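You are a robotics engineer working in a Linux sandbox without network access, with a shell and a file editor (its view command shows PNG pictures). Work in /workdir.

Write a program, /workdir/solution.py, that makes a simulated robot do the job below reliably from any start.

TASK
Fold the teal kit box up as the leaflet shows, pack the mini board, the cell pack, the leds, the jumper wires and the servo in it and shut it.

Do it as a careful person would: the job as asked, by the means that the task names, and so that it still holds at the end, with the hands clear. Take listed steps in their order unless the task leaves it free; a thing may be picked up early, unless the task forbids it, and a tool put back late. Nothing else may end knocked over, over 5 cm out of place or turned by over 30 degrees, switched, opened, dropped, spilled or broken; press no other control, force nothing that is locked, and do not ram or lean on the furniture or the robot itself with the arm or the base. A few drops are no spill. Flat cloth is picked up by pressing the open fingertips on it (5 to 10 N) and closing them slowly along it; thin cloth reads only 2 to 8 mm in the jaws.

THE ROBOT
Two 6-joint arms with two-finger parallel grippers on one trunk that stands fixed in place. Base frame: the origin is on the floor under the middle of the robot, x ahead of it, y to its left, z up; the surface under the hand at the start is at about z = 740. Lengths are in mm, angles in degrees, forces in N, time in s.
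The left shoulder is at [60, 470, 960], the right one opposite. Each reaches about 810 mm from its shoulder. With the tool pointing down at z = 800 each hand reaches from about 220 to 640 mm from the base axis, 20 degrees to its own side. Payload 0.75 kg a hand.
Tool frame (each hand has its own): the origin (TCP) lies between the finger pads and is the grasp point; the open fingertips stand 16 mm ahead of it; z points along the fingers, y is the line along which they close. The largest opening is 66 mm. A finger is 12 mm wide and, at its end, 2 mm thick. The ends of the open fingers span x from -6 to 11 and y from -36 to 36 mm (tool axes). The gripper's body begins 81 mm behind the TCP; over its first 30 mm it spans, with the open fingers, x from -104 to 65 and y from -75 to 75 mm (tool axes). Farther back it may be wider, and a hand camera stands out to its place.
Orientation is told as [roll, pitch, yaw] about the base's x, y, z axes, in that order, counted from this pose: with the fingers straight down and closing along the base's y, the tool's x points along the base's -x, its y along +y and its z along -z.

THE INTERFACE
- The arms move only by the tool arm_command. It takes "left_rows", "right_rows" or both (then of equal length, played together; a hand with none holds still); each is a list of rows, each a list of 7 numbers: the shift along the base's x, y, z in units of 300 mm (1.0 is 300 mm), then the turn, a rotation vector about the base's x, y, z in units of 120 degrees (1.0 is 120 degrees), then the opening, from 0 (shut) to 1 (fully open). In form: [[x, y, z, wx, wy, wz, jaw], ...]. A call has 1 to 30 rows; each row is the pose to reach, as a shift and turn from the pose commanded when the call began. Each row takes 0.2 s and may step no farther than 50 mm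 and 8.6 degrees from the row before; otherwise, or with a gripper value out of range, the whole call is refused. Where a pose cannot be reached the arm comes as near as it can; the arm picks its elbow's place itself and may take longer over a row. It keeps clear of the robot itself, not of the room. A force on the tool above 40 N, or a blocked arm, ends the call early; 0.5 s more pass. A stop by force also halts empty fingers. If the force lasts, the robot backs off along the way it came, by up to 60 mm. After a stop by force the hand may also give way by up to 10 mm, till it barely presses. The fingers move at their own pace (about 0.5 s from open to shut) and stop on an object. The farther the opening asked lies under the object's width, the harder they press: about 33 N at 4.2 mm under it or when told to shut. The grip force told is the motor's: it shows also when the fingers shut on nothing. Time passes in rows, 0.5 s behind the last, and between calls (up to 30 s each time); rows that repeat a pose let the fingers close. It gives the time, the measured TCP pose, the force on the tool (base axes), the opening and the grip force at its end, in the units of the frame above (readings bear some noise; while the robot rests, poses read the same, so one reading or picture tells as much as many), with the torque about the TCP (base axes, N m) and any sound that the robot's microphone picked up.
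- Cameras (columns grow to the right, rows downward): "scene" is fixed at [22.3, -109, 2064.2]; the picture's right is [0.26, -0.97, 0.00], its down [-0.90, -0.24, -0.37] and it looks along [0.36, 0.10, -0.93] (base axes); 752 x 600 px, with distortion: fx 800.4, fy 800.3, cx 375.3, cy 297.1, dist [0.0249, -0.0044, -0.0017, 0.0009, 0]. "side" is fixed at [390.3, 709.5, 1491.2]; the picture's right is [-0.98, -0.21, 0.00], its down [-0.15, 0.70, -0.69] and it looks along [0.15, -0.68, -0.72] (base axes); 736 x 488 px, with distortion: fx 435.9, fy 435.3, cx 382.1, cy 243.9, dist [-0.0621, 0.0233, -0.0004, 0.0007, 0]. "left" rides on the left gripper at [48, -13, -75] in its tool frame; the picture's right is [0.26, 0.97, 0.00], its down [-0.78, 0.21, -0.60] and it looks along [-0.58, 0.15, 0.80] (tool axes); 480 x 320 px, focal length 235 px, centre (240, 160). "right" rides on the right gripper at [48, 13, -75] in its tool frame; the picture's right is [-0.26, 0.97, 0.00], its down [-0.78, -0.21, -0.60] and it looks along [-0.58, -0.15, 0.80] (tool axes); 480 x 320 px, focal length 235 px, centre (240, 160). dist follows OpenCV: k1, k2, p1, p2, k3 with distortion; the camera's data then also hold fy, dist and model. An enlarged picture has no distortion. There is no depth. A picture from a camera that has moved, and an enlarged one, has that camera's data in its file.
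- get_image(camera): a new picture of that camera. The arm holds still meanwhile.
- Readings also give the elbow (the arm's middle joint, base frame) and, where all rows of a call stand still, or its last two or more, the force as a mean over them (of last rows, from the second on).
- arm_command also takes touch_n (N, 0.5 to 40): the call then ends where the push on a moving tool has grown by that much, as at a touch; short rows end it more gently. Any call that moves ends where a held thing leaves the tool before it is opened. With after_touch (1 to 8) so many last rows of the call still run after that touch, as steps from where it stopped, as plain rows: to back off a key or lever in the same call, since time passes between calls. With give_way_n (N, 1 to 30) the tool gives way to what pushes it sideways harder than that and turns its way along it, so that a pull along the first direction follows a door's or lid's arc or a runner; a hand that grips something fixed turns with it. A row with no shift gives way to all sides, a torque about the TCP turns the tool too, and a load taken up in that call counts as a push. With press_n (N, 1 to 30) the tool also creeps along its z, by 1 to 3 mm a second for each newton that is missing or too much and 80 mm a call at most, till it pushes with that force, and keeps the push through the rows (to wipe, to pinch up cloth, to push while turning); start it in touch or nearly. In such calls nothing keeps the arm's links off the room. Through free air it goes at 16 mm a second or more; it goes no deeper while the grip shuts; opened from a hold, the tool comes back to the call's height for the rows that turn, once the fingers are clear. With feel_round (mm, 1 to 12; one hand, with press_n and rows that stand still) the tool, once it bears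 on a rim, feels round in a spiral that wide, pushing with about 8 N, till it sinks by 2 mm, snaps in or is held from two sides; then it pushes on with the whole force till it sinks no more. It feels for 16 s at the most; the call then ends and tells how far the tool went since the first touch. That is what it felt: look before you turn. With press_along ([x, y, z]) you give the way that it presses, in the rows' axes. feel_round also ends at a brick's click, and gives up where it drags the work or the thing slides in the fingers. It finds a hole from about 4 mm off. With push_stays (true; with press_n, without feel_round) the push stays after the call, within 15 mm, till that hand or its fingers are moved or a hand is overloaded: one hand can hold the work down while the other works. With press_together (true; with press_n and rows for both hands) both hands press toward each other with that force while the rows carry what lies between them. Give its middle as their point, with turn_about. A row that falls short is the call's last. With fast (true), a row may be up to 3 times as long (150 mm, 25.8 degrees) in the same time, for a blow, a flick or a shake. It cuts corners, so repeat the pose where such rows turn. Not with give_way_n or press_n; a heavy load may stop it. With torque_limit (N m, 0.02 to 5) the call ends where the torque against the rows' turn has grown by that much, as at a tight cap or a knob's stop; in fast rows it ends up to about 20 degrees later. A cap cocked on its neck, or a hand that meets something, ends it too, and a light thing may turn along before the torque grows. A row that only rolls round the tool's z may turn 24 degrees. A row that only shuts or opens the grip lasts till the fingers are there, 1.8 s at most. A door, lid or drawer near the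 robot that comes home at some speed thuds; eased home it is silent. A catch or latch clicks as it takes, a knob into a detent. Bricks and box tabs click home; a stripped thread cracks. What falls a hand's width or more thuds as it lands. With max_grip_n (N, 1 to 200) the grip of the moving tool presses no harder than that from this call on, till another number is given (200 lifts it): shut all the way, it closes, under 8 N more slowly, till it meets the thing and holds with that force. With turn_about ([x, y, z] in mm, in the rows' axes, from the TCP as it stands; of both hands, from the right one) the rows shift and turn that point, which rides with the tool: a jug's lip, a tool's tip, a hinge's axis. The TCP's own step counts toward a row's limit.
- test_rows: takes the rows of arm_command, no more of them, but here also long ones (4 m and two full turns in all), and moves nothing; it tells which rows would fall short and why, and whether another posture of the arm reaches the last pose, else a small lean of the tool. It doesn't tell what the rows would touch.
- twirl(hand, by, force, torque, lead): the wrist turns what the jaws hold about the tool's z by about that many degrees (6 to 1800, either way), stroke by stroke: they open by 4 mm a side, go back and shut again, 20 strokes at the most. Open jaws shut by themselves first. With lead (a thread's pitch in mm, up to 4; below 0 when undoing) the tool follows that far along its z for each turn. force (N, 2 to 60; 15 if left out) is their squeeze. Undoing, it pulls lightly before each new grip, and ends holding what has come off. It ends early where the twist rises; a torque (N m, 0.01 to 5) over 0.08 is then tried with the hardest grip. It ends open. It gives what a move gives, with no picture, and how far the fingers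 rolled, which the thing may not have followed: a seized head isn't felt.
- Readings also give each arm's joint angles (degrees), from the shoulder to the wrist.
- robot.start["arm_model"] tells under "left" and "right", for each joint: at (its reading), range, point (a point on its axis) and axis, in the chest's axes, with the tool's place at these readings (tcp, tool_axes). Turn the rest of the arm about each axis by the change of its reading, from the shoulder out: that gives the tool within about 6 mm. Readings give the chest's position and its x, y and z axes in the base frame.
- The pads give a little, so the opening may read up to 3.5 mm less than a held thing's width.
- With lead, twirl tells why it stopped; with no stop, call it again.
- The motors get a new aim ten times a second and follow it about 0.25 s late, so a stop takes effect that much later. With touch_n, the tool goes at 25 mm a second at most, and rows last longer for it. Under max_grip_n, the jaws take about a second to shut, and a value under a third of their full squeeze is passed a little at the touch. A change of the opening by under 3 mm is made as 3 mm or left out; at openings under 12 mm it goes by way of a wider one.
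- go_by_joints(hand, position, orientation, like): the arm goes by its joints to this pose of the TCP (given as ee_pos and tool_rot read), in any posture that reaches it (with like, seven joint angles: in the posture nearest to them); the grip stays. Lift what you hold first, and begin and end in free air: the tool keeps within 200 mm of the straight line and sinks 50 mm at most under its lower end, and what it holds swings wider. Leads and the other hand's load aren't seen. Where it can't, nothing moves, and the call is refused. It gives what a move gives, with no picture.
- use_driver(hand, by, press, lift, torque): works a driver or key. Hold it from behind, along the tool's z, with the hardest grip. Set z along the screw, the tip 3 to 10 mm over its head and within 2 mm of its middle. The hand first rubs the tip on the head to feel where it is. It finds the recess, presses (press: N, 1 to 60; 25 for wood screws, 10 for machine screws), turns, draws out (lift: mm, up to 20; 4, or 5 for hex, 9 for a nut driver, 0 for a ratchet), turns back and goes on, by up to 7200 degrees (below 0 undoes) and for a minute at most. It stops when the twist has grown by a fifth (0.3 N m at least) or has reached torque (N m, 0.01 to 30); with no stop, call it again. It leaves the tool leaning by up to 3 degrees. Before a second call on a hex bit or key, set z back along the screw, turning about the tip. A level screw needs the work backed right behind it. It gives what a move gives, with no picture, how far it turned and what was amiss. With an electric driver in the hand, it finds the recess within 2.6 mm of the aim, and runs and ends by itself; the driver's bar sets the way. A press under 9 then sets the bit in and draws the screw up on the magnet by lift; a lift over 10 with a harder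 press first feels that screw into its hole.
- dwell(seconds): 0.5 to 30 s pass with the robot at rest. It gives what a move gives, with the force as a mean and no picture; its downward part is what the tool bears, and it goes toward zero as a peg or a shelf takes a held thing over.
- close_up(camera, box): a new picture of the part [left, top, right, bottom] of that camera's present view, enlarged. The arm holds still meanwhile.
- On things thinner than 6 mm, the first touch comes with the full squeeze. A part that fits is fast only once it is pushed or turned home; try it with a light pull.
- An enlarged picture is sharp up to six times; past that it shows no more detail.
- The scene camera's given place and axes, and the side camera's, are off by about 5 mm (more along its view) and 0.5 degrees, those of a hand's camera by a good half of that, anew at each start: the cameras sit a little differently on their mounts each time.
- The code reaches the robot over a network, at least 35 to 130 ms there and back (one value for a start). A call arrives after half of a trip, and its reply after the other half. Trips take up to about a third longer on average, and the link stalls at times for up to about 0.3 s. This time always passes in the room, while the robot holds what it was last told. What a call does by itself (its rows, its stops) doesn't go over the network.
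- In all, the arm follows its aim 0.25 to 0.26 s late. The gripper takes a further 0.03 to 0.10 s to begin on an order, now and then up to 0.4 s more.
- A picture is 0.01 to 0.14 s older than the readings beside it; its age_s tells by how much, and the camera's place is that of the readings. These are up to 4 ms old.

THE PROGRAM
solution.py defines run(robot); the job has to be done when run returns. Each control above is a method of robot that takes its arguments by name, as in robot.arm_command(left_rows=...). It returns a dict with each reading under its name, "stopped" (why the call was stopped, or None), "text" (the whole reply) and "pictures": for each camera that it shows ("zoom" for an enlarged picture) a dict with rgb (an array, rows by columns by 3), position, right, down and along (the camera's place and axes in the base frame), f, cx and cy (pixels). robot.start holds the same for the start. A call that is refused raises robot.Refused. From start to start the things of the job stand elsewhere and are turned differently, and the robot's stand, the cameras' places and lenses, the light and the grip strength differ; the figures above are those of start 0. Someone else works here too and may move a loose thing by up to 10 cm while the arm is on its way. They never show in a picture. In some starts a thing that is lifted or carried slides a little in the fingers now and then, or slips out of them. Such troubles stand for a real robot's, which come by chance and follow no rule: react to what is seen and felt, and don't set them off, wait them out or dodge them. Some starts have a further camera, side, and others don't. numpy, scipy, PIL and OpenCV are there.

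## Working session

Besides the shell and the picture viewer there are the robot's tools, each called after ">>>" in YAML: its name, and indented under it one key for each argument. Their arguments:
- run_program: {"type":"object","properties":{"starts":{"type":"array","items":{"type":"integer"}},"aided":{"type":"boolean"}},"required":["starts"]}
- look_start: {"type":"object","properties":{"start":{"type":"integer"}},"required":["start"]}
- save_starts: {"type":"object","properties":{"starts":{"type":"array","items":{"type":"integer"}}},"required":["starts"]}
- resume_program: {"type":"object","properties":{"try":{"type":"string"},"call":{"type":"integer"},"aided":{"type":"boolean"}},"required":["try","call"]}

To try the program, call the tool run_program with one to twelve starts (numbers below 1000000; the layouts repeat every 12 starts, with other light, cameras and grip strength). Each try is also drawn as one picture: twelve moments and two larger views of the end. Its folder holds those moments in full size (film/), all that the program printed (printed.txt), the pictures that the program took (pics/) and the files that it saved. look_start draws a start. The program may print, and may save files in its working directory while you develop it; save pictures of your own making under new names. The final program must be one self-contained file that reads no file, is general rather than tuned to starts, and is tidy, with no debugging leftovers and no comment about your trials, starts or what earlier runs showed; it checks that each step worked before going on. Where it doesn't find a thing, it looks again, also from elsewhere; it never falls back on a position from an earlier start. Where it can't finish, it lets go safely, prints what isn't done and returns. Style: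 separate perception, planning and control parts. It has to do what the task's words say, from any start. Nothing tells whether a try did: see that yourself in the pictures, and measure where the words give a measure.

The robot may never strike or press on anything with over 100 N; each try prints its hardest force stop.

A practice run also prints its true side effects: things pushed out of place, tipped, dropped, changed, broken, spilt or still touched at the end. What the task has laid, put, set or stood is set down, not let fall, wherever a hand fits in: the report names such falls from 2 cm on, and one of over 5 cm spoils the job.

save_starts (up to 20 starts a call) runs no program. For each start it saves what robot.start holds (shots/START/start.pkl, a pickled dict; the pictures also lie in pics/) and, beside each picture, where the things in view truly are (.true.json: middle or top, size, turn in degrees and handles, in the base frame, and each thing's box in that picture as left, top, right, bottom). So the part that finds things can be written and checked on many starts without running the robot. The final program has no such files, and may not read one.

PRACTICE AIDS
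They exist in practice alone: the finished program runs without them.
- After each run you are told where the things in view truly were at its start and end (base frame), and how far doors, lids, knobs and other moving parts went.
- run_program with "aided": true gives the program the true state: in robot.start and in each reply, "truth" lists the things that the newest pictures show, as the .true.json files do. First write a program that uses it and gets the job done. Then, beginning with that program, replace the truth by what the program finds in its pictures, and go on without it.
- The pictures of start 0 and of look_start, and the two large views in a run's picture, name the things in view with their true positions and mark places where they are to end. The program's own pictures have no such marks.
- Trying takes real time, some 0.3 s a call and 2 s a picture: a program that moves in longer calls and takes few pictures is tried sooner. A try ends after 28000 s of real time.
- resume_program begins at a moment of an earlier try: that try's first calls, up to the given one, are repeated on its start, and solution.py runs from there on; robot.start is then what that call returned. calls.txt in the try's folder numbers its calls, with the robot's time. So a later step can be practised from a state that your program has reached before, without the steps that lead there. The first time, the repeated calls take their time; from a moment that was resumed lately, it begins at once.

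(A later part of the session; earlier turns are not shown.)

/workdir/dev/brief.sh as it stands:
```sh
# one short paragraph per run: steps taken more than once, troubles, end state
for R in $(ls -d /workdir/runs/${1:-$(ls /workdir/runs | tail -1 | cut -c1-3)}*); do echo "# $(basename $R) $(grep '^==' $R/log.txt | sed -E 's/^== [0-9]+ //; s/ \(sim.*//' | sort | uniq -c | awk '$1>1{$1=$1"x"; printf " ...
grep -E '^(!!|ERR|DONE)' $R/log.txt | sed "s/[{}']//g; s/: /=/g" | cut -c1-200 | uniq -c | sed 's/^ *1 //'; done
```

>>> run_program:
  starts: [156,157,158,159,160,161,162,163,164,201,166,167]
  aided: true

```text
start 156: the program ran to its end; ended at 989 s after 651 calls; force stops 0; side effects: none; picture: runs/056_start156/film.png
truly, at the start (base frame, mm): teal kit box middle [443.0, 68.0, 741.0], turned 9.0 degrees; mini board middle [384.0, -216.0, 748.0], turned -107.0 degrees; teal kit box inside top [443.0, 70.0, 743.0], turned 9.0 degrees; cell pack middle [647.0, -316.0, 748.0], turned -90.0 degrees; leds middle [450.0, -325.0, 748.0], turned -126.0 degrees; jumper wires middle [676.0, -205.0, 748.0], turned 17.0 degrees; servo middle [485.0, -204.0, 749.0], turned 90.0 degrees; teal kit box left side middle [324.0, 50.0, 741.0], turned to 0.0 degrees (shut 90.0, open 0.0); teal kit box left front ear middle [340.0, -56.0, 741.0], turned to -0.0 degrees (shut 90.0, open 0.0); teal kit box left back ear middle [308.0, 156.0, 741.0], turned to 0.0 degrees (shut 90.0, open 0.0); teal kit box front wall middle [460.0, -41.0, 741.0], turned to -0.0 degrees (shut 90.0, open 0.0); teal kit box back wall middle [426.0, 178.0, 741.0], turned to -0.0 degrees (shut 90.0, open 0.0); teal kit box wall top middle [465.0, -73.0, 741.0], turned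 to -0.0 degrees (shut 90.0, open 0.0); teal kit box inner wall middle [470.0, -105.0, 741.0], turned to -0.0 degrees (shut 90.0, open 0.0); teal kit box right side middle [562.0, 86.0, 741.0], turned to -0.0 degrees (shut 90.0, open 0.0); teal kit box left lid wing middle [302.0, 269.0, 741.0], turned to 0.0 degrees (shut 90.0, open 0.0)
truly, at the end (base frame, mm): teal kit box middle [402.0, -129.0, 741.0], turned -1.0 degrees; mini board middle [362.0, -99.0, 751.0], turned 87.0 degrees; teal kit box inside top [402.0, -128.0, 743.0], turned -1.0 degrees; cell pack middle [446.0, -160.0, 751.0], turned -92.0 degrees; leds middle [400.0, -169.0, 751.0], turned -89.0 degrees; jumper wires middle [411.0, -98.0, 751.0], turned 88.0 degrees; servo middle [354.0, -169.0, 752.0], turned 89.0 degrees; green keycap middle [395.0, 542.0, 746.0], turned -88.0 degrees; purple keycap middle [395.0, 492.0, 746.0], turned -92.0 degrees; white keycap middle [447.0, 542.0, 746.0], turned -96.0 degrees; orange keycap middle [395.0, 442.0, 746.0], turned -87.0 degrees; blue keycap middle [447.0, 492.0, 746.0], turned -94.0 degrees; red keycap middle [447.0, 442.0, 746.0], turned -90.0 degrees; pink keycap middle [499.0, 542.0, 746.0], turned -89.0 degrees; yellow keycap middle [499.0, 492.0, 746.0], turned -83.0 degrees; keypad case middle [495.0, 662.0, 757.0], turned -90.0 degrees
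truly, parts that move: teal kit box left side turns from 90 (shut) to 0 (open) degrees: 0 at the start, 0 to 161.6 on the way, 89.6 at the end; teal kit box left front ear turns from 90 (shut) to 0 (open) degrees: -0 at the start, -77.8 to 169.6 on the way, 89.6 at the end; teal kit box left back ear turns from 90 (shut) to 0 (open) degrees: 0 at the start, -78.9 to 165.9 on the way, 89.6 at the end; teal kit box front wall turns from 90 (shut) to 0 (open) degrees: -0 at the start, -0 to 90.4 on the way, 89.5 at the end; teal kit box back wall turns from 90 (shut) to 0 (open) degrees: -0 at the start, -0.1 to 90.4 on the way, 87.9 at the end; teal kit box wall top turns from 90 (shut) to 0 (open) degrees: -0 at the start, -0.1 to 97.9 on the way, 89.3 at the end; teal kit box inner wall turns from 90 (shut) to 0 (open) degrees: -0 at the start, -0 to 108.1 on the way, 90.3 at the end; teal kit box right side turns from 90 (shut) to 0 (open) degrees: -0 at the start, -0 to 161.8 on the way, 89.2 at the end

start 157: the program ran to its end; ended at 933 s after 608 calls; force stops 0; side effects: none; picture: runs/056_start157/film.png
truly, at the start (base frame, mm): teal kit box middle [393.0, 57.0, 741.0], turned 0.0 degrees; mini board middle [374.0, -249.0, 748.0], turned 89.0 degrees; teal kit box inside top [393.0, 58.0, 743.0], turned 0.0 degrees; cell pack middle [541.0, -192.0, 748.0], turned -86.0 degrees; leds middle [306.0, -263.0, 748.0], turned -120.0 degrees; jumper wires middle [489.0, -269.0, 748.0], turned -23.0 degrees; servo middle [565.0, -290.0, 749.0], turned 101.0 degrees; teal kit box left side middle [272.0, 58.0, 741.0], turned to 0.0 degrees (shut 90.0, open 0.0); teal kit box left front ear middle [271.0, -50.0, 741.0], turned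 to -0.0 degrees (shut 90.0, open 0.0); teal kit box left back ear middle [273.0, 165.0, 741.0], turned to 0.0 degrees (shut 90.0, open 0.0); teal kit box front wall middle [392.0, -54.0, 741.0], turned to -0.0 degrees (shut 90.0, open 0.0); teal kit box wall top middle [392.0, -86.0, 741.0], turned to -0.0 degrees (shut 90.0, open 0.0); teal kit box back wall middle [394.0, 168.0, 741.0], turned to -0.0 degrees (shut 90.0, open 0.0); teal kit box inner wall middle [391.0, -118.0, 741.0], turned to -0.0 degrees (shut 90.0, open 0.0); teal kit box right side middle [513.0, 56.0, 741.0], turned to -0.0 degrees (shut 90.0, open 0.0); teal kit box right front ear middle [512.0, -52.0, 741.0], turned to -0.0 degrees (shut 90.0, open 0.0)
truly, at the end (base frame, mm): teal kit box middle [402.0, -131.0, 741.0], turned -1.0 degrees; mini board middle [364.0, -98.0, 751.0], turned 90.0 degrees; teal kit box inside top [402.0, -129.0, 743.0], turned -1.0 degrees; cell pack middle [449.0, -159.0, 751.0], turned -91.0 degrees; leds middle [402.0, -165.0, 751.0], turned -91.0 degrees; jumper wires middle [414.0, -99.0, 751.0], turned -91.0 degrees; servo middle [359.0, -168.0, 752.0], turned 89.0 degrees; green keycap middle [295.0, 542.0, 746.0], turned -88.0 degrees; white keycap middle [347.0, 543.0, 746.0], turned -96.0 degrees; purple keycap middle [295.0, 492.0, 746.0], turned -92.0 degrees; blue keycap middle [347.0, 493.0, 746.0], turned -94.0 degrees; pink keycap middle [399.0, 542.0, 746.0], turned -89.0 degrees; yellow keycap middle [399.0, 493.0, 746.0], turned -83.0 degrees; orange keycap middle [295.0, 443.0, 746.0], turned -87.0 degrees; red keycap middle [347.0, 443.0, 746.0], turned -90.0 degrees; brass knob middle [465.0, 522.0, 748.0], turned -90.0 degrees
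truly, parts that move: teal kit box left side turns from 90 (shut) to 0 (open) degrees: 0 at the start, 0 to 161.7 on the way, 89.6 at the end; teal kit box left front ear turns from 90 (shut) to 0 (open) degrees: -0 at the start, -78.1 to 167 on the way, 89.6 at the end; teal kit box left back ear turns from 90 (shut) to 0 (open) degrees: 0 at the start, -78.8 to 172 on the way, 89.7 at the end; teal kit box front wall turns from 90 (shut) to 0 (open) degrees: -0 at the start, -0.1 to 90.5 on the way, 89.6 at the end; teal kit box wall top turns from 90 (shut) to 0 (open) degrees: -0 at the start, -0.2 to 98.1 on the way, 90 at the end; teal kit box back wall turns from 90 (shut) to 0 (open) degrees: -0 at the start, -0.2 to 90.4 on the way, 88 at the end; teal kit box inner wall turns from 90 (shut) to 0 (open) degrees: -0 at the start, -0 to 108.6 on the way, 90.3 at the end; teal kit box right side turns from 90 (shut) to 0 (open) degrees: -0 at the start, -0 to 161.3 on the way, 89.2 at the end

start 158: the program ran to its end; ended at 21 s after 21 calls; force stops 0; side effects: none; picture: runs/056_start158/film.png
truly, at the start (base frame, mm): teal kit box middle [349.0, 37.0, 741.0], turned -27.0 degrees; mini board middle [294.0, -330.0, 748.0], turned -123.0 degrees; teal kit box inside top [349.0, 39.0, 743.0], turned -27.0 degrees; cell pack middle [311.0, -251.0, 748.0], turned 6.0 degrees; leds middle [389.0, -261.0, 748.0], turned -54.0 degrees; jumper wires middle [439.0, -334.0, 748.0], turned 14.0 degrees; servo middle [602.0, -218.0, 749.0], turned -34.0 degrees; teal kit box left side middle [241.0, 91.0, 741.0], turned to 0.0 degrees (shut 90.0, open 0.0); teal kit box front wall middle [299.0, -62.0, 741.0], turned to -0.0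 degrees (shut 90.0, open 0.0); teal kit box left front ear middle [193.0, -5.0, 741.0], turned to -0.0 degrees (shut 90.0, open 0.0); teal kit box wall top middle [284.0, -91.0, 741.0], turned to -0.0 degrees (shut 90.0, open 0.0); teal kit box inner wall middle [270.0, -119.0, 741.0], turned to -0.0 degrees (shut 90.0, open 0.0); teal kit box back wall middle [398.0, 136.0, 741.0], turned to -0.0 degrees (shut 90.0, open 0.0); teal kit box left back ear middle [289.0, 188.0, 741.0], turned to 0.0 degrees (shut 90.0, open 0.0); teal kit box right side middle [456.0, -17.0, 741.0], turned to -0.0 degrees (shut 90.0, open 0.0); teal kit box right front ear middle [408.0, -113.0, 741.0], turned to -0.0 degrees (shut 90.0, open 0.0)
truly, at the end (base frame, mm): teal kit box middle [349.0, 37.0, 741.0], turned -27.0 degrees; mini board middle [294.0, -330.0, 748.0], turned -123.0 degrees; teal kit box inside top [349.0, 39.0, 743.0], turned -27.0 degrees; cell pack middle [311.0, -251.0, 748.0], turned 6.0 degrees; leds middle [389.0, -261.0, 748.0], turned -54.0 degrees; jumper wires middle [439.0, -334.0, 748.0], turned 14.0 degrees; servo middle [602.0, -218.0, 749.0], turned -34.0 degrees; teal kit box back wall middle [398.0, 136.0, 741.0], turned to -0.0 degrees (shut 90.0, open 0.0); teal kit box right side middle [456.0, -17.0, 741.0], turned to -0.0 degrees (shut 90.0, open 0.0); teal kit box left side middle [241.0, 91.0, 741.0], turned to 0.0 degrees (shut 90.0, open 0.0); teal kit box right back ear middle [504.0, 79.0, 741.0], turned to 0.0 degrees (shut 90.0, open 0.0); teal kit box front wall middle [299.0, -62.0, 741.0], turned to -0.0 degrees (shut 90.0, open 0.0); teal kit box left back ear middle [289.0, 188.0, 741.0], turned to 0.0 degrees (shut 90.0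, open 0.0); teal kit box wall top middle [284.0, -91.0, 741.0], turned to -0.0 degrees (shut 90.0, open 0.0); teal kit box right front ear middle [408.0, -113.0, 741.0], turned to -0.0 degrees (shut 90.0, open 0.0); teal kit box lid middle [446.0, 231.0, 741.0], turned to 0.0 degrees (shut 90.0, open 0.0)
truly, parts that move: teal kit box left side turns from 90 (shut) to 0 (open) degrees: 0 at the start, 0 to 0 on the way, 0 at the end; teal kit box front wall turns from 90 (shut) to 0 (open) degrees: -0 at the start, -0 to -0 on the way, -0 at the end; teal kit box left front ear turns from 90 (shut) to 0 (open) degrees: -0 at the start, -0 to -0 on the way, -0 at the end; teal kit box wall top turns from 90 (shut) to 0 (open) degrees: -0 at the start, -0 to -0 on the way, -0 at the end; teal kit box inner wall turns from 90 (shut) to 0 (open) degrees: -0 at the start, -0 to -0 on the way, -0 at the end; teal kit box back wall turns from 90 (shut) to 0 (open) degrees: -0 at the start, -0 to -0 on the way, -0 at the end; teal kit box left back ear turns from 90 (shut) to 0 (open) degrees: 0 at the start, 0 to 0 on the way, 0 at the end; teal kit box right side turns from 90 (shut) to 0 (open) degrees: -0 at the start, -0 to -0 on the way, -0 at the end

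start 159: the program ran to its end; ended at 287 s after 242 calls; force stops 0; side effects: none; picture: runs/056_start159/film.png
truly, at the start (base frame, mm): teal kit box middle [418.0, -10.0, 741.0], turned 15.0 degrees; mini board middle [305.0, -261.0, 748.0], turned -114.0 degrees; teal kit box inside top [418.0, -8.0, 743.0], turned 15.0 degrees; cell pack middle [378.0, -361.0, 748.0], turned 47.0 degrees; leds middle [527.0, -285.0, 748.0], turned 68.0 degrees; jumper wires middle [276.0, -380.0, 748.0], turned -96.0 degrees; servo middle [467.0, -368.0, 749.0], turned 82.0 degrees; teal kit box left side middle [301.0, -40.0, 741.0], turned to 0.0 degrees (shut 90.0, open 0.0); teal kit box left back ear middle [275.0, 64.0, 741.0], turned to 0.0 degrees (shut 90.0, open 0.0); teal kit box back wall middle [390.0, 97.0, 741.0], turned to -0.0 degrees (shut 90.0, open 0.0); teal kit box left front ear middle [329.0, -144.0, 741.0], turned to -0.0 degrees (shut 90.0, open 0.0); teal kit box front wall middle [446.0, -117.0, 741.0], turned to -0.0 degrees (shut 90.0, open 0.0); teal kit box wall top middle [454.0, -149.0, 741.0], turned to -0.0 degrees (shut 90.0, open 0.0); teal kit box right side middle [535.0, 20.0, 741.0], turned to -0.0 degrees (shut 90.0, open 0.0); teal kit box left lid wing middle [257.0, 175.0, 741.0], turned to 0.0 degrees (shut 90.0, open 0.0); teal kit box lid middle [364.0, 199.0, 741.0], turned to 0.0 degrees (shut 90.0, open 0.0)
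truly, at the end (base frame, mm): teal kit box middle [388.0, -19.0, 742.0], turned 3.0 degrees; mini board middle [231.0, -220.0, 748.0], turned -119.0 degrees; teal kit box inside top [388.0, -17.0, 743.0], turned 3.0 degrees; cell pack middle [378.0, -361.0, 748.0], turned 47.0 degrees; leds middle [527.0, -285.0, 748.0], turned 68.0 degrees; jumper wires middle [276.0, -380.0, 748.0], turned -96.0 degrees; servo middle [467.0, -368.0, 749.0], turned 82.0 degrees; keypad case middle [395.0, 563.0, 757.0], turned -90.0 degrees; green keycap middle [295.0, 442.0, 746.0], turned -88.0 degrees; white keycap middle [347.0, 443.0, 746.0], turned -96.0 degrees; pink keycap middle [399.0, 442.0, 746.0], turned -89.0 degrees; switch holder middle [345.0, 738.0, 747.0], turned -90.0 degrees; purple keycap middle [295.0, 392.0, 746.0], turned -92.0 degrees; blue keycap middle [347.0, 393.0, 746.0], turned -94.0 degrees; yellow keycap middle [399.0, 393.0, 746.0], turned -83.0 degrees; brass knob middle [465.0, 422.0, 748.0], turned -90.0 degrees
truly, parts that move: teal kit box left side turns from 90 (shut) to 0 (open) degrees: 0 at the start, 0 to 161.6 on the way, 85 at the end; teal kit box left back ear turns from 90 (shut) to 0 (open) degrees: 0 at the start, -78.8 to 0.1 on the way, -38.2 at the end; teal kit box back wall turns from 90 (shut) to 0 (open) degrees: -0 at the start, -0.1 to 0.1 on the way, -0 at the end; teal kit box left front ear turns from 90 (shut) to 0 (open) degrees: -0 at the start, -76.6 to 0.1 on the way, -37.8 at the end; teal kit box front wall turns from 90 (shut) to 0 (open) degrees: -0 at the start, -0.1 to -0 on the way, 0 at the end; teal kit box wall top turns from 90 (shut) to 0 (open) degrees: -0 at the start, -0.2 to -0 on the way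, -0.1 at the end; teal kit box right side turns from 90 (shut) to 0 (open) degrees: -0 at the start, -0 to 0.1 on the way, 0.1 at the end; teal kit box left lid wing turns from 90 (shut) to 0 (open) degrees: 0 at the start, 0 to 0.4 on the way, 0.4 at the end
put the mini board aside: the mini board is not in the fingers
put the mini board aside: a pose was out of reach
put the mini board aside: a pose was out of reach
put the mini board aside: a pose was out of reach
put the mini board aside: a pose was out of reach
fold the far wall: the right hand cannot reach [346.  18. 778.]
fold the far wall: the right hand cannot reach [346.  18. 778.]
fold the far wall: the right hand cannot reach [346.  18. 778.]
fold the far wall: the right hand cannot reach [346.  18. 778.]
fold the far wall: the right hand cannot reach [346.  18. 778.]
fold the far wall: the right hand cannot reach [346.  18. 778.]

start 160: the program ran to its end; ended at 1002 s after 669 calls; force stops 0; side effects: none; picture: runs/056_start160/film.png
truly, at the start (base frame, mm): teal kit box middle [438.0, 108.0, 741.0], turned 13.0 degrees; mini board middle [393.0, -211.0, 748.0], turned -26.0 degrees; teal kit box inside top [437.0, 110.0, 743.0], turned 13.0 degrees; cell pack middle [513.0, -192.0, 748.0], turned -170.0 degrees; leds middle [639.0, -224.0, 748.0], turned 82.0 degrees; jumper wires middle [629.0, -72.0, 748.0], turned -138.0 degrees; servo middle [306.0, -224.0, 749.0], turned -157.0 degrees; teal kit box left side middle [320.0, 81.0, 741.0], turned to 0.0 degrees (shut 90.0, open 0.0); teal kit box left front ear middle [346.0, -24.0, 741.0], turned to -0.0 degrees (shut 90.0, open 0.0); teal kit box left back ear middle [296.0, 185.0, 741.0], turned to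 0.0 degrees (shut 90.0, open 0.0); teal kit box front wall middle [463.0, 1.0, 741.0], turned to -0.0 degrees (shut 90.0, open 0.0); teal kit box back wall middle [412.0, 216.0, 741.0], turned to -0.0 degrees (shut 90.0, open 0.0); teal kit box wall top middle [471.0, -31.0, 741.0], turned to -0.0 degrees (shut 90.0, open 0.0); teal kit box inner wall middle [478.0, -62.0, 741.0], turned to -0.0 degrees (shut 90.0, open 0.0); teal kit box right side middle [555.0, 136.0, 741.0], turned to -0.0 degrees (shut 90.0, open 0.0); teal kit box left lid wing middle [281.0, 297.0, 741.0], turned to 0.0 degrees (shut 90.0, open 0.0)
truly, at the end (base frame, mm): teal kit box middle [403.0, -125.0, 741.0], turned 0.0 degrees; mini board middle [360.0, -95.0, 751.0], turned -90.0 degrees; teal kit box inside top [403.0, -123.0, 743.0], turned 0.0 degrees; cell pack middle [448.0, -154.0, 751.0], turned -90.0 degrees; leds middle [403.0, -160.0, 751.0], turned 90.0 degrees; jumper wires middle [409.0, -96.0, 751.0], turned 90.0 degrees; servo middle [354.0, -160.0, 752.0], turned 90.0 degrees; purple keycap middle [345.0, 542.0, 746.0], turned -92.0 degrees; green keycap middle [345.0, 592.0, 746.0], turned -88.0 degrees; orange keycap middle [345.0, 492.0, 746.0], turned -87.0 degrees; blue keycap middle [397.0, 542.0, 746.0], turned -94.0 degrees; white keycap middle [397.0, 592.0, 746.0], turned -96.0 degrees; red keycap middle [397.0, 492.0, 746.0], turned -90.0 degrees; yellow keycap middle [449.0, 542.0, 746.0], turned -83.0 degrees; pink keycap middle [449.0, 592.0, 746.0], turned -89.0 degrees; keypad case middle [445.0, 712.0, 757.0], turned -90.0 degrees
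truly, parts that move: teal kit box left side turns from 90 (shut) to 0 (open) degrees: 0 at the start, 0 to 161.7 on the way, 89.7 at the end; teal kit box left front ear turns from 90 (shut) to 0 (open) degrees: -0 at the start, -78.8 to 167 on the way, 89.6 at the end; teal kit box left back ear turns from 90 (shut) to 0 (open) degrees: 0 at the start, -78.8 to 165.5 on the way, 89.6 at the end; teal kit box front wall turns from 90 (shut) to 0 (open) degrees: -0 at the start, -0 to 90.5 on the way, 89.5 at the end; teal kit box back wall turns from 90 (shut) to 0 (open) degrees: -0 at the start, -0.1 to 90.4 on the way, 87.9 at the end; teal kit box wall top turns from 90 (shut) to 0 (open) degrees: -0 at the start, -0.1 to 98.1 on the way, 88.4 at the end; teal kit box inner wall turns from 90 (shut) to 0 (open) degrees: -0 at the start, -1 to 110.4 on the way, 90.9 at the end; teal kit box right side turns from 90 (shut) to 0 (open) degrees: -0 at the start, -0 to 161.9 on the way, 89.1 at the end
pack the servo: a pose was out of reach

start 161: the program ran to its end; ended at 777 s after 509 calls; force stops 6, the hardest at 53 N; side effects: none; picture: runs/056_start161/film.png
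truly, at the start (base frame, mm): teal kit box middle [485.0, 54.0, 741.0], turned -9.0 degrees; mini board middle [351.0, -267.0, 748.0], turned 45.0 degrees; teal kit box inside top [485.0, 56.0, 743.0], turned -9.0 degrees; cell pack middle [464.0, -201.0, 748.0], turned 157.0 degrees; leds middle [620.0, -282.0, 748.0], turned 96.0 degrees; jumper wires middle [468.0, -364.0, 748.0], turned 36.0 degrees; servo middle [512.0, -284.0, 749.0], turned -125.0 degrees; teal kit box left side middle [365.0, 72.0, 741.0], turned to 0.0 degrees (shut 90.0, open 0.0); teal kit box left front ear middle [349.0, -34.0, 741.0], turned to -0.0 degrees (shut 90.0, open 0.0); teal kit box left back ear middle [382.0, 179.0, 741.0], turned to 0.0 degrees (shut 90.0, open 0.0); teal kit box front wall middle [468.0, -55.0, 741.0], turned to -0.0 degrees (shut 90.0, open 0.0); teal kit box wall top middle [463.0, -87.0, 741.0], turned to -0.0 degrees (shut 90.0, open 0.0); teal kit box back wall middle [501.0, 164.0, 741.0], turned to -0.0 degrees (shut 90.0, open 0.0); teal kit box inner wall middle [458.0, -119.0, 741.0], turned to -0.0 degrees (shut 90.0, open 0.0); teal kit box left lid wing middle [409.0, 288.0, 741.0], turned to 0.0 degrees (shut 90.0, open 0.0); teal kit box right side middle [604.0, 36.0, 741.0], turned to -0.0 degrees (shut 90.0, open 0.0)
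truly, at the end (base frame, mm): teal kit box middle [394.0, 14.0, 741.0], turned 4.0 degrees; mini board middle [349.0, -268.0, 748.0], turned 0.0 degrees; teal kit box inside top [394.0, 15.0, 743.0], turned 4.0 degrees; cell pack middle [443.0, -267.0, 748.0], turned 90.0 degrees; leds middle [620.0, -282.0, 748.0], turned 96.0 degrees; jumper wires middle [468.0, -364.0, 748.0], turned 36.0 degrees; servo middle [512.0, -284.0, 749.0], turned -125.0 degrees; white keycap middle [397.0, 492.0, 746.0], turned -96.0 degrees; purple keycap middle [345.0, 442.0, 746.0], turned -92.0 degrees; blue keycap middle [397.0, 442.0, 746.0], turned -94.0 degrees; keypad case middle [445.0, 612.0, 757.0], turned -90.0 degrees; pink keycap middle [449.0, 492.0, 746.0], turned -89.0 degrees; orange keycap middle [345.0, 392.0, 746.0], turned -87.0 degrees; yellow keycap middle [449.0, 442.0, 746.0], turned -83.0 degrees; red keycap middle [397.0, 392.0, 746.0], turned -90.0 degrees; brass knob middle [515.0, 472.0, 748.0], turned -90.0 degrees
truly, parts that move: teal kit box left side turns from 90 (shut) to 0 (open) degrees: 0 at the start, 0 to 161.6 on the way, 85.5 at the end; teal kit box left front ear turns from 90 (shut) to 0 (open) degrees: -0 at the start, -78.8 to 170.1 on the way, 89.9 at the end; teal kit box left back ear turns from 90 (shut) to 0 (open) degrees: 0 at the start, -78.8 to 170 on the way, 88.9 at the end; teal kit box front wall turns from 90 (shut) to 0 (open) degrees: -0 at the start, -0.1 to 90.9 on the way, 52.1 at the end; teal kit box wall top turns from 90 (shut) to 0 (open) degrees: -0 at the start, -0.1 to 97.8 on the way, 48.8 at the end; teal kit box back wall turns from 90 (shut) to 0 (open) degrees: -0 at the start, -0.1 to 0.3 on the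 way, 0 at the end; teal kit box inner wall turns from 90 (shut) to 0 (open) degrees: -0 at the start, -1.1 to 100.2 on the way, 50.2 at the end; teal kit box left lid wing turns from 90 (shut) to 0 (open) degrees: 0 at the start, 0 to 0.2 on the way, 0.2 at the end
fold the front wall: stopped in row 17 (right hand): the force on the tool passed its limit at 53 N (the readings are from after the stop); the commanded pose is now the measured one
fold the front wall: stopped in row 2 (right hand): the force on the tool passed its limit at 40 N (the readings are from after the stop); the commanded pose is now the measured one
fold the front wall: stopped in row 2 (right hand): the force on the tool passed its limit at 40 N (the readings are from after the stop); the commanded pose is now the measured one
fold the front wall: stopped in row 2 (right hand): the force on the tool passed its limit at 40 N (the readings are from after the stop); the commanded pose is now the measured one
fold the front wall: stopped in row 2 (right hand): the force on the tool passed its limit at 40 N (the readings are from after the stop); the commanded pose is now the measured one
fold the front wall: stopped in row 2 (right hand): the force on the tool passed its limit at 40 N (the readings are from after the stop); the commanded pose is now the measured one

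start 162: the program ran to its end; ended at 922 s after 603 calls; force stops 0; side effects: none; picture: runs/056_start162/film.png
truly, at the start (base frame, mm): teal kit box middle [460.0, 51.0, 741.0], turned -7.0 degrees; mini board middle [296.0, -380.0, 748.0], turned -113.0 degrees; teal kit box inside top [460.0, 53.0, 743.0], turned -7.0 degrees; cell pack middle [621.0, -248.0, 748.0], turned -58.0 degrees; leds middle [452.0, -369.0, 748.0], turned 60.0 degrees; jumper wires middle [614.0, -358.0, 748.0], turned -109.0 degrees; servo middle [320.0, -274.0, 749.0], turned 125.0 degrees; teal kit box left side middle [340.0, 65.0, 741.0], turned to 0.0 degrees (shut 90.0, open 0.0); teal kit box left front ear middle [328.0, -42.0, 741.0], turned to -0.0 degrees (shut 90.0, open 0.0); teal kit box front wall middle [447.0, -59.0, 741.0], turned to -0.0 degrees (shut 90.0, open 0.0); teal kit box wall top middle [443.0, -91.0, 741.0], turned to -0.0 degrees (shut 90.0, open 0.0); teal kit box inner wall middle [440.0, -123.0, 741.0], turned to -0.0 degrees (shut 90.0, open 0.0); teal kit box left back ear middle [353.0, 172.0, 741.0], turned to 0.0 degrees (shut 90.0, open 0.0); teal kit box back wall middle [473.0, 161.0, 741.0], turned to -0.0 degrees (shut 90.0, open 0.0); teal kit box right side middle [580.0, 37.0, 741.0], turned to -0.0 degrees (shut 90.0, open 0.0); teal kit box right front ear middle [567.0, -70.0, 741.0], turned to -0.0 degrees (shut 90.0, open 0.0)
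truly, at the end (base frame, mm): teal kit box middle [409.0, -127.0, 741.0], turned -1.0 degrees; mini board middle [371.0, -96.0, 751.0], turned -90.0 degrees; teal kit box inside top [409.0, -126.0, 743.0], turned -1.0 degrees; cell pack middle [455.0, -157.0, 751.0], turned -92.0 degrees; leds middle [408.0, -162.0, 751.0], turned 88.0 degrees; jumper wires middle [421.0, -92.0, 751.0], turned -91.0 degrees; servo middle [366.0, -162.0, 752.0], turned 88.0 degrees; green keycap middle [345.0, 492.0, 746.0], turned -88.0 degrees; white keycap middle [397.0, 493.0, 746.0], turned -96.0 degrees; purple keycap middle [345.0, 442.0, 746.0], turned -92.0 degrees; keypad case middle [445.0, 613.0, 757.0], turned -90.0 degrees; blue keycap middle [397.0, 443.0, 746.0], turned -94.0 degrees; pink keycap middle [449.0, 492.0, 746.0], turned -89.0 degrees; orange keycap middle [345.0, 393.0, 746.0], turned -87.0 degrees; yellow keycap middle [449.0, 443.0, 746.0], turned -83.0 degrees; red keycap middle [397.0, 393.0, 746.0], turned -90.0 degrees
truly, parts that move: teal kit box left side turns from 90 (shut) to 0 (open) degrees: 0 at the start, 0 to 161.8 on the way, 89.7 at the end; teal kit box left front ear turns from 90 (shut) to 0 (open) degrees: -0 at the start, -78.8 to 168.3 on the way, 89.6 at the end; teal kit box front wall turns from 90 (shut) to 0 (open) degrees: -0 at the start, -0 to 90.4 on the way, 89.6 at the end; teal kit box wall top turns from 90 (shut) to 0 (open) degrees: -0 at the start, -0.1 to 97.9 on the way, 89.3 at the end; teal kit box inner wall turns from 90 (shut) to 0 (open) degrees: -0 at the start, -0 to 110.5 on the way, 91.1 at the end; teal kit box left back ear turns from 90 (shut) to 0 (open) degrees: 0 at the start, -78.8 to 166.1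 on the way, 89.6 at the end; teal kit box back wall turns from 90 (shut) to 0 (open) degrees: -0 at the start, -0.1 to 90.4 on the way, 87.9 at the end; teal kit box right side turns from 90 (shut) to 0 (open) degrees: -0 at the start, -0 to 161.8 on the way, 89.1 at the end
pack the mini board: the mini board is not in the fingers

start 163: the program ran to its end; ended at 894 s after 595 calls; force stops 0; side effects: none; picture: runs/056_start163/film.png
truly, at the start (base frame, mm): teal kit box middle [408.0, 71.0, 741.0], turned -17.0 degrees; mini board middle [266.0, -293.0, 748.0], turned -140.0 degrees; teal kit box inside top [409.0, 73.0, 743.0], turned -17.0 degrees; cell pack middle [355.0, -231.0, 748.0], turned -18.0 degrees; leds middle [535.0, -279.0, 748.0], turned 28.0 degrees; jumper wires middle [507.0, -176.0, 748.0], turned 33.0 degrees; servo middle [459.0, -353.0, 749.0], turned 84.0 degrees; teal kit box left front ear middle [262.0, 2.0, 741.0], turned to -0.0 degrees (shut 90.0, open 0.0); teal kit box left side middle [293.0, 106.0, 741.0], turned to 0.0 degrees (shut 90.0, open 0.0); teal kit box front wall middle [376.0, -35.0, 741.0], turned to -0.0 degrees (shut 90.0, open 0.0); teal kit box wall top middle [367.0, -66.0, 741.0], turned to -0.0 degrees (shut 90.0, open 0.0); teal kit box inner wall middle [358.0, -97.0, 741.0], turned to -0.0 degrees (shut 90.0, open 0.0); teal kit box left back ear middle [323.0, 209.0, 741.0], turned to 0.0 degrees (shut 90.0, open 0.0); teal kit box right front ear middle [493.0, -66.0, 741.0], turned to -0.0 degrees (shut 90.0, open 0.0); teal kit box back wall middle [440.0, 177.0, 741.0], turned to -0.0 degrees (shut 90.0, open 0.0); teal kit box right side middle [524.0, 37.0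, 741.0], turned to -0.0 degrees (shut 90.0, open 0.0)
truly, at the end (base frame, mm): teal kit box middle [400.0, -127.0, 741.0], turned 0.0 degrees; mini board middle [359.0, -93.0, 751.0], turned -91.0 degrees; teal kit box inside top [400.0, -126.0, 743.0], turned 0.0 degrees; cell pack middle [444.0, -154.0, 751.0], turned 89.0 degrees; leds middle [399.0, -162.0, 751.0], turned 90.0 degrees; jumper wires middle [409.0, -93.0, 751.0], turned -91.0 degrees; servo middle [352.0, -162.0, 752.0], turned 91.0 degrees; green keycap middle [295.0, 542.0, 746.0], turned -88.0 degrees; white keycap middle [347.0, 543.0, 746.0], turned -96.0 degrees; purple keycap middle [295.0, 492.0, 746.0], turned -92.0 degrees; blue keycap middle [347.0, 493.0, 746.0], turned -94.0 degrees; pink keycap middle [399.0, 542.0, 746.0], turned -89.0 degrees; keypad case middle [395.0, 663.0, 757.0], turned -90.0 degrees; yellow keycap middle [399.0, 493.0, 746.0], turned -83.0 degrees; orange keycap middle [295.0, 443.0, 746.0], turned -87.0 degrees; red keycap middle [347.0, 443.0, 746.0], turned -90.0 degrees
truly, parts that move: teal kit box left front ear turns from 90 (shut) to 0 (open) degrees: -0 at the start, -78.8 to 167.2 on the way, 89.6 at the end; teal kit box left side turns from 90 (shut) to 0 (open) degrees: 0 at the start, 0 to 161.7 on the way, 89.6 at the end; teal kit box front wall turns from 90 (shut) to 0 (open) degrees: -0 at the start, -0 to 90.6 on the way, 89.6 at the end; teal kit box wall top turns from 90 (shut) to 0 (open) degrees: -0 at the start, -0.2 to 98.3 on the way, 90 at the end; teal kit box inner wall turns from 90 (shut) to 0 (open) degrees: -0 at the start, -1 to 109.5 on the way, 90.4 at the end; teal kit box left back ear turns from 90 (shut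) to 0 (open) degrees: 0 at the start, -78.8 to 164.9 on the way, 89.6 at the end; teal kit box right front ear turns from 90 (shut) to 0 (open) degrees: -0 at the start, -77.8 to 166 on the way, 89.6 at the end; teal kit box back wall turns from 90 (shut) to 0 (open) degrees: -0 at the start, -0.1 to 90.4 on the way, 88 at the end

start 164: the program ran to its end; ended at 933 s after 597 calls; force stops 0; side effects: none; picture: runs/056_start164/film.png
truly, at the start (base frame, mm): teal kit box middle [399.0, 109.0, 741.0], turned -5.0 degrees; mini board middle [374.0, -278.0, 748.0], turned 172.0 degrees; teal kit box inside top [399.0, 111.0, 743.0], turned -5.0 degrees; cell pack middle [507.0, -140.0, 748.0], turned 19.0 degrees; leds middle [584.0, -275.0, 748.0], turned -5.0 degrees; jumper wires middle [325.0, -191.0, 748.0], turned -91.0 degrees; servo middle [650.0, -153.0, 749.0], turned -31.0 degrees; teal kit box left side middle [278.0, 119.0, 741.0], turned to 0.0 degrees (shut 90.0, open 0.0); teal kit box front wall middle [389.0, -1.0, 741.0], turned to -0.0 degrees (shut 90.0, open 0.0); teal kit box left front ear middle [269.0, 12.0, 741.0], turned to -0.0 degrees (shut 90.0, open 0.0); teal kit box wall top middle [386.0, -34.0, 741.0], turned to -0.0 degrees (shut 90.0, open 0.0); teal kit box back wall middle [408.0, 219.0, 741.0], turned to -0.0 degrees (shut 90.0, open 0.0); teal kit box inner wall middle [384.0, -65.0, 741.0], turned to -0.0 degrees (shut 90.0, open 0.0); teal kit box left back ear middle [288.0, 226.0, 741.0], turned to 0.0 degrees (shut 90.0, open 0.0); teal kit box right side middle [519.0, 99.0, 741.0], turned to -0.0 degrees (shut 90.0, open 0.0); teal kit box right front ear middle [510.0, -8.0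, 741.0], turned to -0.0 degrees (shut 90.0, open 0.0)
truly, at the end (base frame, mm): teal kit box middle [410.0, -120.0, 741.0], turned 1.0 degrees; mini board middle [372.0, -87.0, 751.0], turned 91.0 degrees; teal kit box inside top [409.0, -118.0, 743.0], turned 1.0 degrees; cell pack middle [455.0, -150.0, 751.0], turned -89.0 degrees; leds middle [415.0, -157.0, 751.0], turned -89.0 degrees; jumper wires middle [421.0, -87.0, 751.0], turned -89.0 degrees; servo middle [368.0, -155.0, 752.0], turned -89.0 degrees; purple keycap middle [345.0, 542.0, 746.0], turned -92.0 degrees; green keycap middle [345.0, 592.0, 746.0], turned -88.0 degrees; orange keycap middle [345.0, 492.0, 746.0], turned -87.0 degrees; blue keycap middle [397.0, 542.0, 746.0], turned -94.0 degrees; white keycap middle [397.0, 592.0, 746.0], turned -96.0 degrees; red keycap middle [397.0, 492.0, 746.0], turned -90.0 degrees; yellow keycap middle [449.0, 542.0, 746.0], turned -83.0 degrees; pink keycap middle [449.0, 592.0, 746.0], turned -89.0 degrees; keypad case middle [445.0, 712.0, 757.0], turned -90.0 degrees
truly, parts that move: teal kit box left side turns from 90 (shut) to 0 (open) degrees: 0 at the start, 0 to 161.7 on the way, 89.7 at the end; teal kit box front wall turns from 90 (shut) to 0 (open) degrees: -0 at the start, -0 to 90.5 on the way, 89.6 at the end; teal kit box left front ear turns from 90 (shut) to 0 (open) degrees: -0 at the start, -77.9 to 166.9 on the way, 89.6 at the end; teal kit box wall top turns from 90 (shut) to 0 (open) degrees: -0 at the start, -0.1 to 98.4 on the way, 90 at the end; teal kit box back wall turns from 90 (shut) to 0 (open) degrees: -0 at the start, -0.2 to 90.4 on the way, 87.9 at the end; teal kit box inner wall turns from 90 (shut)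 to 0 (open) degrees: -0 at the start, -0 to 110.3 on the way, 90.4 at the end; teal kit box left back ear turns from 90 (shut) to 0 (open) degrees: 0 at the start, -78.9 to 165 on the way, 91.3 at the end; teal kit box right side turns from 90 (shut) to 0 (open) degrees: -0 at the start, -0 to 161.2 on the way, 89.2 at the end

start 201: the program ran to its end; ended at 881 s after 580 calls; force stops 0; side effects: none; picture: runs/056_start201/film.png
truly, at the start (base frame, mm): teal kit box middle [397.0, 6.0, 741.0], turned 20.0 degrees; mini board middle [438.0, -372.0, 748.0], turned -51.0 degrees; teal kit box inside top [396.0, 7.0, 743.0], turned 20.0 degrees; cell pack middle [437.0, -278.0, 748.0], turned -85.0 degrees; leds middle [303.0, -343.0, 748.0], turned 69.0 degrees; jumper wires middle [544.0, -240.0, 748.0], turned -45.0 degrees; servo middle [314.0, -211.0, 749.0], turned -50.0 degrees; teal kit box back wall middle [359.0, 110.0, 741.0], turned to -0.0 degrees (shut 90.0, open 0.0); teal kit box left side middle [283.0, -35.0, 741.0], turned to 0.0 degrees (shut 90.0, open 0.0); teal kit box left back ear middle [247.0, 66.0, 741.0], turned to 0.0 degrees (shut 90.0, open 0.0); teal kit box front wall middle [434.0, -98.0, 741.0], turned to -0.0 degrees (shut 90.0, open 0.0); teal kit box inner wall middle [456.0, -159.0, 741.0], turned to -0.0 degrees (shut 90.0, open 0.0); teal kit box left front ear middle [320.0, -136.0, 741.0], turned to -0.0 degrees (shut 90.0, open 0.0); teal kit box right side middle [510.0, 47.0, 741.0], turned to -0.0 degrees (shut 90.0, open 0.0); teal kit box right back ear middle [473.0, 148.0, 741.0], turned to 0.0 degrees (shut 90.0, open 0.0); teal kit box wall top middle [445.0, -129.0, 741.0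], turned to -0.0 degrees (shut 90.0, open 0.0)
truly, at the end (base frame, mm): teal kit box middle [401.0, -131.0, 741.0], turned -1.0 degrees; mini board middle [365.0, -97.0, 751.0], turned -90.0 degrees; teal kit box inside top [401.0, -129.0, 743.0], turned -1.0 degrees; cell pack middle [447.0, -163.0, 751.0], turned -90.0 degrees; leds middle [407.0, -168.0, 751.0], turned 90.0 degrees; jumper wires middle [415.0, -99.0, 751.0], turned -91.0 degrees; servo middle [359.0, -168.0, 752.0], turned -90.0 degrees; green keycap middle [345.0, 492.0, 746.0], turned -88.0 degrees; white keycap middle [397.0, 492.0, 746.0], turned -96.0 degrees; purple keycap middle [345.0, 442.0, 746.0], turned -92.0 degrees; keypad case middle [445.0, 612.0, 757.0], turned -90.0 degrees; blue keycap middle [397.0, 442.0, 746.0], turned -94.0 degrees; pink keycap middle [449.0, 492.0, 746.0], turned -89.0 degrees; orange keycap middle [345.0, 392.0, 746.0], turned -87.0 degrees; yellow keycap middle [449.0, 442.0, 746.0], turned -83.0 degrees; red keycap middle [397.0, 392.0, 746.0], turned -90.0 degrees
truly, parts that move: teal kit box back wall turns from 90 (shut) to 0 (open) degrees: -0 at the start, -0.1 to 90.4 on the way, 89.6 at the end; teal kit box left side turns from 90 (shut) to 0 (open) degrees: 0 at the start, 0 to 161.7 on the way, 89.6 at the end; teal kit box left back ear turns from 90 (shut) to 0 (open) degrees: 0 at the start, -78.8 to 169.7 on the way, 89.8 at the end; teal kit box front wall turns from 90 (shut) to 0 (open) degrees: -0 at the start, -0 to 90.5 on the way, 89.5 at the end; teal kit box inner wall turns from 90 (shut) to 0 (open) degrees: -0 at the start, -1.1 to 110 on the way, 91.1 at the end; teal kit box left front ear turns from 90 (shut)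 to 0 (open) degrees: -0 at the start, -76.9 to 167.9 on the way, 89.6 at the end; teal kit box right side turns from 90 (shut) to 0 (open) degrees: -0 at the start, -0 to 161.1 on the way, 89.1 at the end; teal kit box right back ear turns from 90 (shut) to 0 (open) degrees: 0 at the start, -76.8 to 166.6 on the way, 89.6 at the end

start 166: the program ran to its end; ended at 6 s after 8 calls; force stops 0; side effects: none; picture: runs/056_start166/film.png
truly, at the start (base frame, mm): teal kit box middle [412.0, 95.0, 741.0], turned -18.0 degrees; mini board middle [283.0, -230.0, 748.0], turned 164.0 degrees; teal kit box inside top [413.0, 96.0, 743.0], turned -18.0 degrees; cell pack middle [422.0, -317.0, 748.0], turned 13.0 degrees; leds middle [617.0, -209.0, 748.0], turned -172.0 degrees; jumper wires middle [460.0, -176.0, 748.0], turned -87.0 degrees; servo middle [513.0, -286.0, 749.0], turned 89.0 degrees; teal kit box front wall middle [378.0, -11.0, 741.0], turned to -0.0 degrees (shut 90.0, open 0.0); teal kit box wall top middle [368.0, -41.0, 741.0], turned to -0.0 degrees (shut 90.0, open 0.0); teal kit box left front ear middle [264.0, 30.0, 741.0], turned to -0.0 degrees (shut 90.0, open 0.0); teal kit box inner wall middle [358.0, -72.0, 741.0], turned to -0.0 degrees (shut 90.0, open 0.0); teal kit box left side middle [297.0, 132.0, 741.0], turned to 0.0 degrees (shut 90.0, open 0.0); teal kit box right front ear middle [493.0, -45.0, 741.0], turned to -0.0 degrees (shut 90.0, open 0.0); teal kit box right side middle [527.0, 57.0, 741.0], turned to -0.0 degrees (shut 90.0, open 0.0); teal kit box back wall middle [446.0, 200.0, 741.0], turned to -0.0 degrees (shut 90.0, open 0.0); teal kit box left back ear middle [331.0, 235.0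, 741.0], turned to 0.0 degrees (shut 90.0, open 0.0)
truly, at the end (base frame, mm): teal kit box middle [412.0, 95.0, 741.0], turned -18.0 degrees; mini board middle [283.0, -230.0, 748.0], turned 164.0 degrees; teal kit box inside top [413.0, 96.0, 743.0], turned -18.0 degrees; cell pack middle [422.0, -317.0, 748.0], turned 13.0 degrees; leds middle [617.0, -209.0, 748.0], turned -172.0 degrees; jumper wires middle [460.0, -176.0, 748.0], turned -87.0 degrees; servo middle [513.0, -286.0, 749.0], turned 89.0 degrees; green keycap middle [295.0, 542.0, 746.0], turned -88.0 degrees; white keycap middle [347.0, 543.0, 746.0], turned -96.0 degrees; purple keycap middle [295.0, 492.0, 746.0], turned -92.0 degrees; blue keycap middle [347.0, 493.0, 746.0], turned -94.0 degrees; pink keycap middle [399.0, 542.0, 746.0], turned -89.0 degrees; orange keycap middle [295.0, 443.0, 746.0], turned -87.0 degrees; yellow keycap middle [399.0, 493.0, 746.0], turned -83.0 degrees; red keycap middle [347.0, 443.0, 746.0], turned -90.0 degrees; keypad case middle [395.0, 663.0, 757.0], turned -90.0 degrees
truly, parts that move: teal kit box front wall turns from 90 (shut) to 0 (open) degrees: -0 at the start, -0 to -0 on the way, -0 at the end; teal kit box wall top turns from 90 (shut) to 0 (open) degrees: -0 at the start, -0 to -0 on the way, -0 at the end; teal kit box left front ear turns from 90 (shut) to 0 (open) degrees: -0 at the start, -0 to -0 on the way, -0 at the end; teal kit box inner wall turns from 90 (shut) to 0 (open) degrees: -0 at the start, -0 to -0 on the way, -0 at the end; teal kit box left side turns from 90 (shut) to 0 (open) degrees: 0 at the start, 0 to 0 on the way, 0 at the end; teal kit box right front ear turns from 90 (shut) to 0 (open) degrees: -0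 at the start, -0 to -0 on the way, -0 at the end; teal kit box right side turns from 90 (shut) to 0 (open) degrees: -0 at the start, -0 to -0 on the way, -0 at the end; teal kit box back wall turns from 90 (shut) to 0 (open) degrees: -0 at the start, -0 to -0 on the way, -0 at the end

start 167: the program ran to its end; ended at 947 s after 620 calls; force stops 0; side effects: none; picture: runs/056_start167/film.png
truly, at the start (base frame, mm): teal kit box middle [472.0, 147.0, 741.0], turned -18.0 degrees; mini board middle [519.0, -233.0, 748.0], turned 2.0 degrees; teal kit box inside top [473.0, 148.0, 743.0], turned -18.0 degrees; cell pack middle [499.0, -135.0, 748.0], turned 92.0 degrees; leds middle [392.0, -205.0, 748.0], turned 14.0 degrees; jumper wires middle [671.0, -125.0, 748.0], turned 53.0 degrees; servo middle [617.0, -213.0, 749.0], turned 166.0 degrees; teal kit box left front ear middle [324.0, 83.0, 741.0], turned to -0.0 degrees (shut 90.0, open 0.0); teal kit box left side middle [358.0, 185.0, 741.0], turned to 0.0 degrees (shut 90.0, open 0.0); teal kit box front wall middle [437.0, 42.0, 741.0], turned to -0.0 degrees (shut 90.0, open 0.0); teal kit box wall top middle [427.0, 11.0, 741.0], turned to -0.0 degrees (shut 90.0, open 0.0); teal kit box inner wall middle [417.0, -19.0, 741.0], turned to -0.0 degrees (shut 90.0, open 0.0); teal kit box left back ear middle [392.0, 287.0, 741.0], turned to 0.0 degrees (shut 90.0, open 0.0); teal kit box back wall middle [508.0, 252.0, 741.0], turned to -0.0 degrees (shut 90.0, open 0.0); teal kit box right front ear middle [553.0, 7.0, 741.0], turned to -0.0 degrees (shut 90.0, open 0.0); teal kit box right side middle [587.0, 109.0, 741.0], turned to -0.0 degrees (shut 90.0, open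 0.0)
truly, at the end (base frame, mm): teal kit box middle [395.0, -125.0, 741.0], turned 0.0 degrees; mini board middle [358.0, -92.0, 751.0], turned 91.0 degrees; teal kit box inside top [395.0, -123.0, 743.0], turned 0.0 degrees; cell pack middle [441.0, -154.0, 751.0], turned -90.0 degrees; leds middle [399.0, -160.0, 751.0], turned 90.0 degrees; jumper wires middle [408.0, -90.0, 751.0], turned 91.0 degrees; servo middle [353.0, -162.0, 752.0], turned 91.0 degrees; purple keycap middle [395.0, 542.0, 746.0], turned -92.0 degrees; green keycap middle [395.0, 592.0, 746.0], turned -88.0 degrees; orange keycap middle [395.0, 492.0, 746.0], turned -87.0 degrees; blue keycap middle [447.0, 542.0, 746.0], turned -94.0 degrees; white keycap middle [447.0, 592.0, 746.0], turned -96.0 degrees; red keycap middle [447.0, 492.0, 746.0], turned -90.0 degrees; yellow keycap middle [499.0, 542.0, 746.0], turned -83.0 degrees; pink keycap middle [499.0, 592.0, 746.0], turned -89.0 degrees; keypad case middle [495.0, 712.0, 757.0], turned -90.0 degrees
truly, parts that move: teal kit box left front ear turns from 90 (shut) to 0 (open) degrees: -0 at the start, -78 to 166.6 on the way, 89.6 at the end; teal kit box left side turns from 90 (shut) to 0 (open) degrees: 0 at the start, 0 to 161.7 on the way, 89.7 at the end; teal kit box front wall turns from 90 (shut) to 0 (open) degrees: -0 at the start, -0.1 to 90.4 on the way, 89.5 at the end; teal kit box wall top turns from 90 (shut) to 0 (open) degrees: -0 at the start, -0.1 to 98.2 on the way, 89.5 at the end; teal kit box inner wall turns from 90 (shut) to 0 (open) degrees: -0 at the start, -1.2 to 106.7 on the way, 89.9 at the end; teal kit box left back ear turns from 90 (shut) to 0 (open) degrees: 0 at the start, -78.8 to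 165.2 on the way, 91.1 at the end; teal kit box back wall turns from 90 (shut) to 0 (open) degrees: -0 at the start, -0.1 to 90.4 on the way, 87.9 at the end; teal kit box right front ear turns from 90 (shut) to 0 (open) degrees: -0 at the start, -78.8 to 167.1 on the way, 89.6 at the end
```

```bash
cd /workdir && sh dev/brief.sh 056
```

```text
# 056_start156 2x pack the cell pack; 2x pack the jumper wires; 2x pack the mini board; 2x pack the servo; 
DONE 651 sim 989 real 592 NW=90, nfe=90, nbe=90, FW=90, BW=88, WT=89, IW=90, FAR=89, nwg=88, TK=85, LID=94, fbe=90, fwg=89, ffe=90
# 056_start157 
DONE 608 sim 932 real 561 NW=90, nfe=90, nbe=90, FW=90, WT=90, BW=88, IW=90, FAR=89, ffe=90, LID=94, nwg=88, fbe=92, fwg=89, TK=84
# 056_start158 
ERR Trouble(a pose was out of reach) _send:214 < move:177 < move:37 < calibrate:61 < <genexpr>:47 < prepare:47 < go:93
# 056_start159 7x fold the far wall; 5x put the mini board aside; 
!! put the mini board aside=the mini board is not in the fingers
      4 !! put the mini board aside=a pose was out of reach
      6 !! fold the far wall=the right hand cannot reach [346.  18. 778.]
ERR Trouble(could not fold the far wall) take:92 < take:74 < work:86 < go:94
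# 056_start160 2x pack the leds; 2x pack the servo; 
!! pack the servo=a pose was out of reach
DONE 669 sim 1002 real 610 NW=90, nfe=90, nbe=90, FW=90, BW=88, WT=88, IW=91, FAR=89, nwg=88, TK=85, LID=94, fbe=90, fwg=89, ffe=90
# 056_start161 7x fold the front wall; 
!! fold the front wall=stopped in row 17 (right hand)=the force on the tool passed its limit at 53 N (the readings are from after the stop); the commanded pose is now the measured one
      5 !! fold the front wall=stopped in row 2 (right hand)=the force on the tool passed its limit at 40 N (the readings are from after the stop); the commanded pose is now the measured one
ERR Trouble(could not fold the front wall) take:92 < take:74 < work:86 < go:94
# 056_start162 2x pack the cell pack; 2x pack the mini board; 
!! pack the mini board=the mini board is not in the fingers
DONE 603 sim 921 real 554 NW=90, nfe=90, FW=90, WT=89, IW=91, nbe=90, BW=88, FAR=89, ffe=90, LID=94, nwg=89, fbe=91, fwg=89, TK=84
# 056_start163 
DONE 595 sim 894 real 559 nfe=90, NW=90, FW=90, WT=90, IW=90, nbe=90, ffe=90, BW=88, FAR=89, LID=94, nwg=88, fbe=90, fwg=89, TK=84
# 056_start164 2x pack the servo; 
DONE 597 sim 933 real 565 NW=90, FW=90, nfe=90, WT=90, BW=88, IW=90, nbe=91, FAR=89, ffe=90, TK=84, LID=94, nwg=88, fbe=90, fwg=89
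# 056_start166 
ERR Trouble(the teal blank is not to be seen) find_blank:434 < prepare:45 < go:93
# 056_start167 2x pack the jumper wires; 2x pack the leds; 
DONE 620 sim 947 real 570 nfe=90, NW=90, FW=90, WT=90, IW=90, nbe=91, BW=88, ffe=90, FAR=89, nwg=88, LID=94, fbe=90, fwg=89, TK=85
# 056_start201 2x pack the servo; 
DONE 580 sim 881 real 533 BW=90, NW=90, nbe=90, FW=90, IW=91, nfe=90, FAR=89, fbe=90, WT=88, LID=93, nwg=89, fwg=90, ffe=90, TK=87
```

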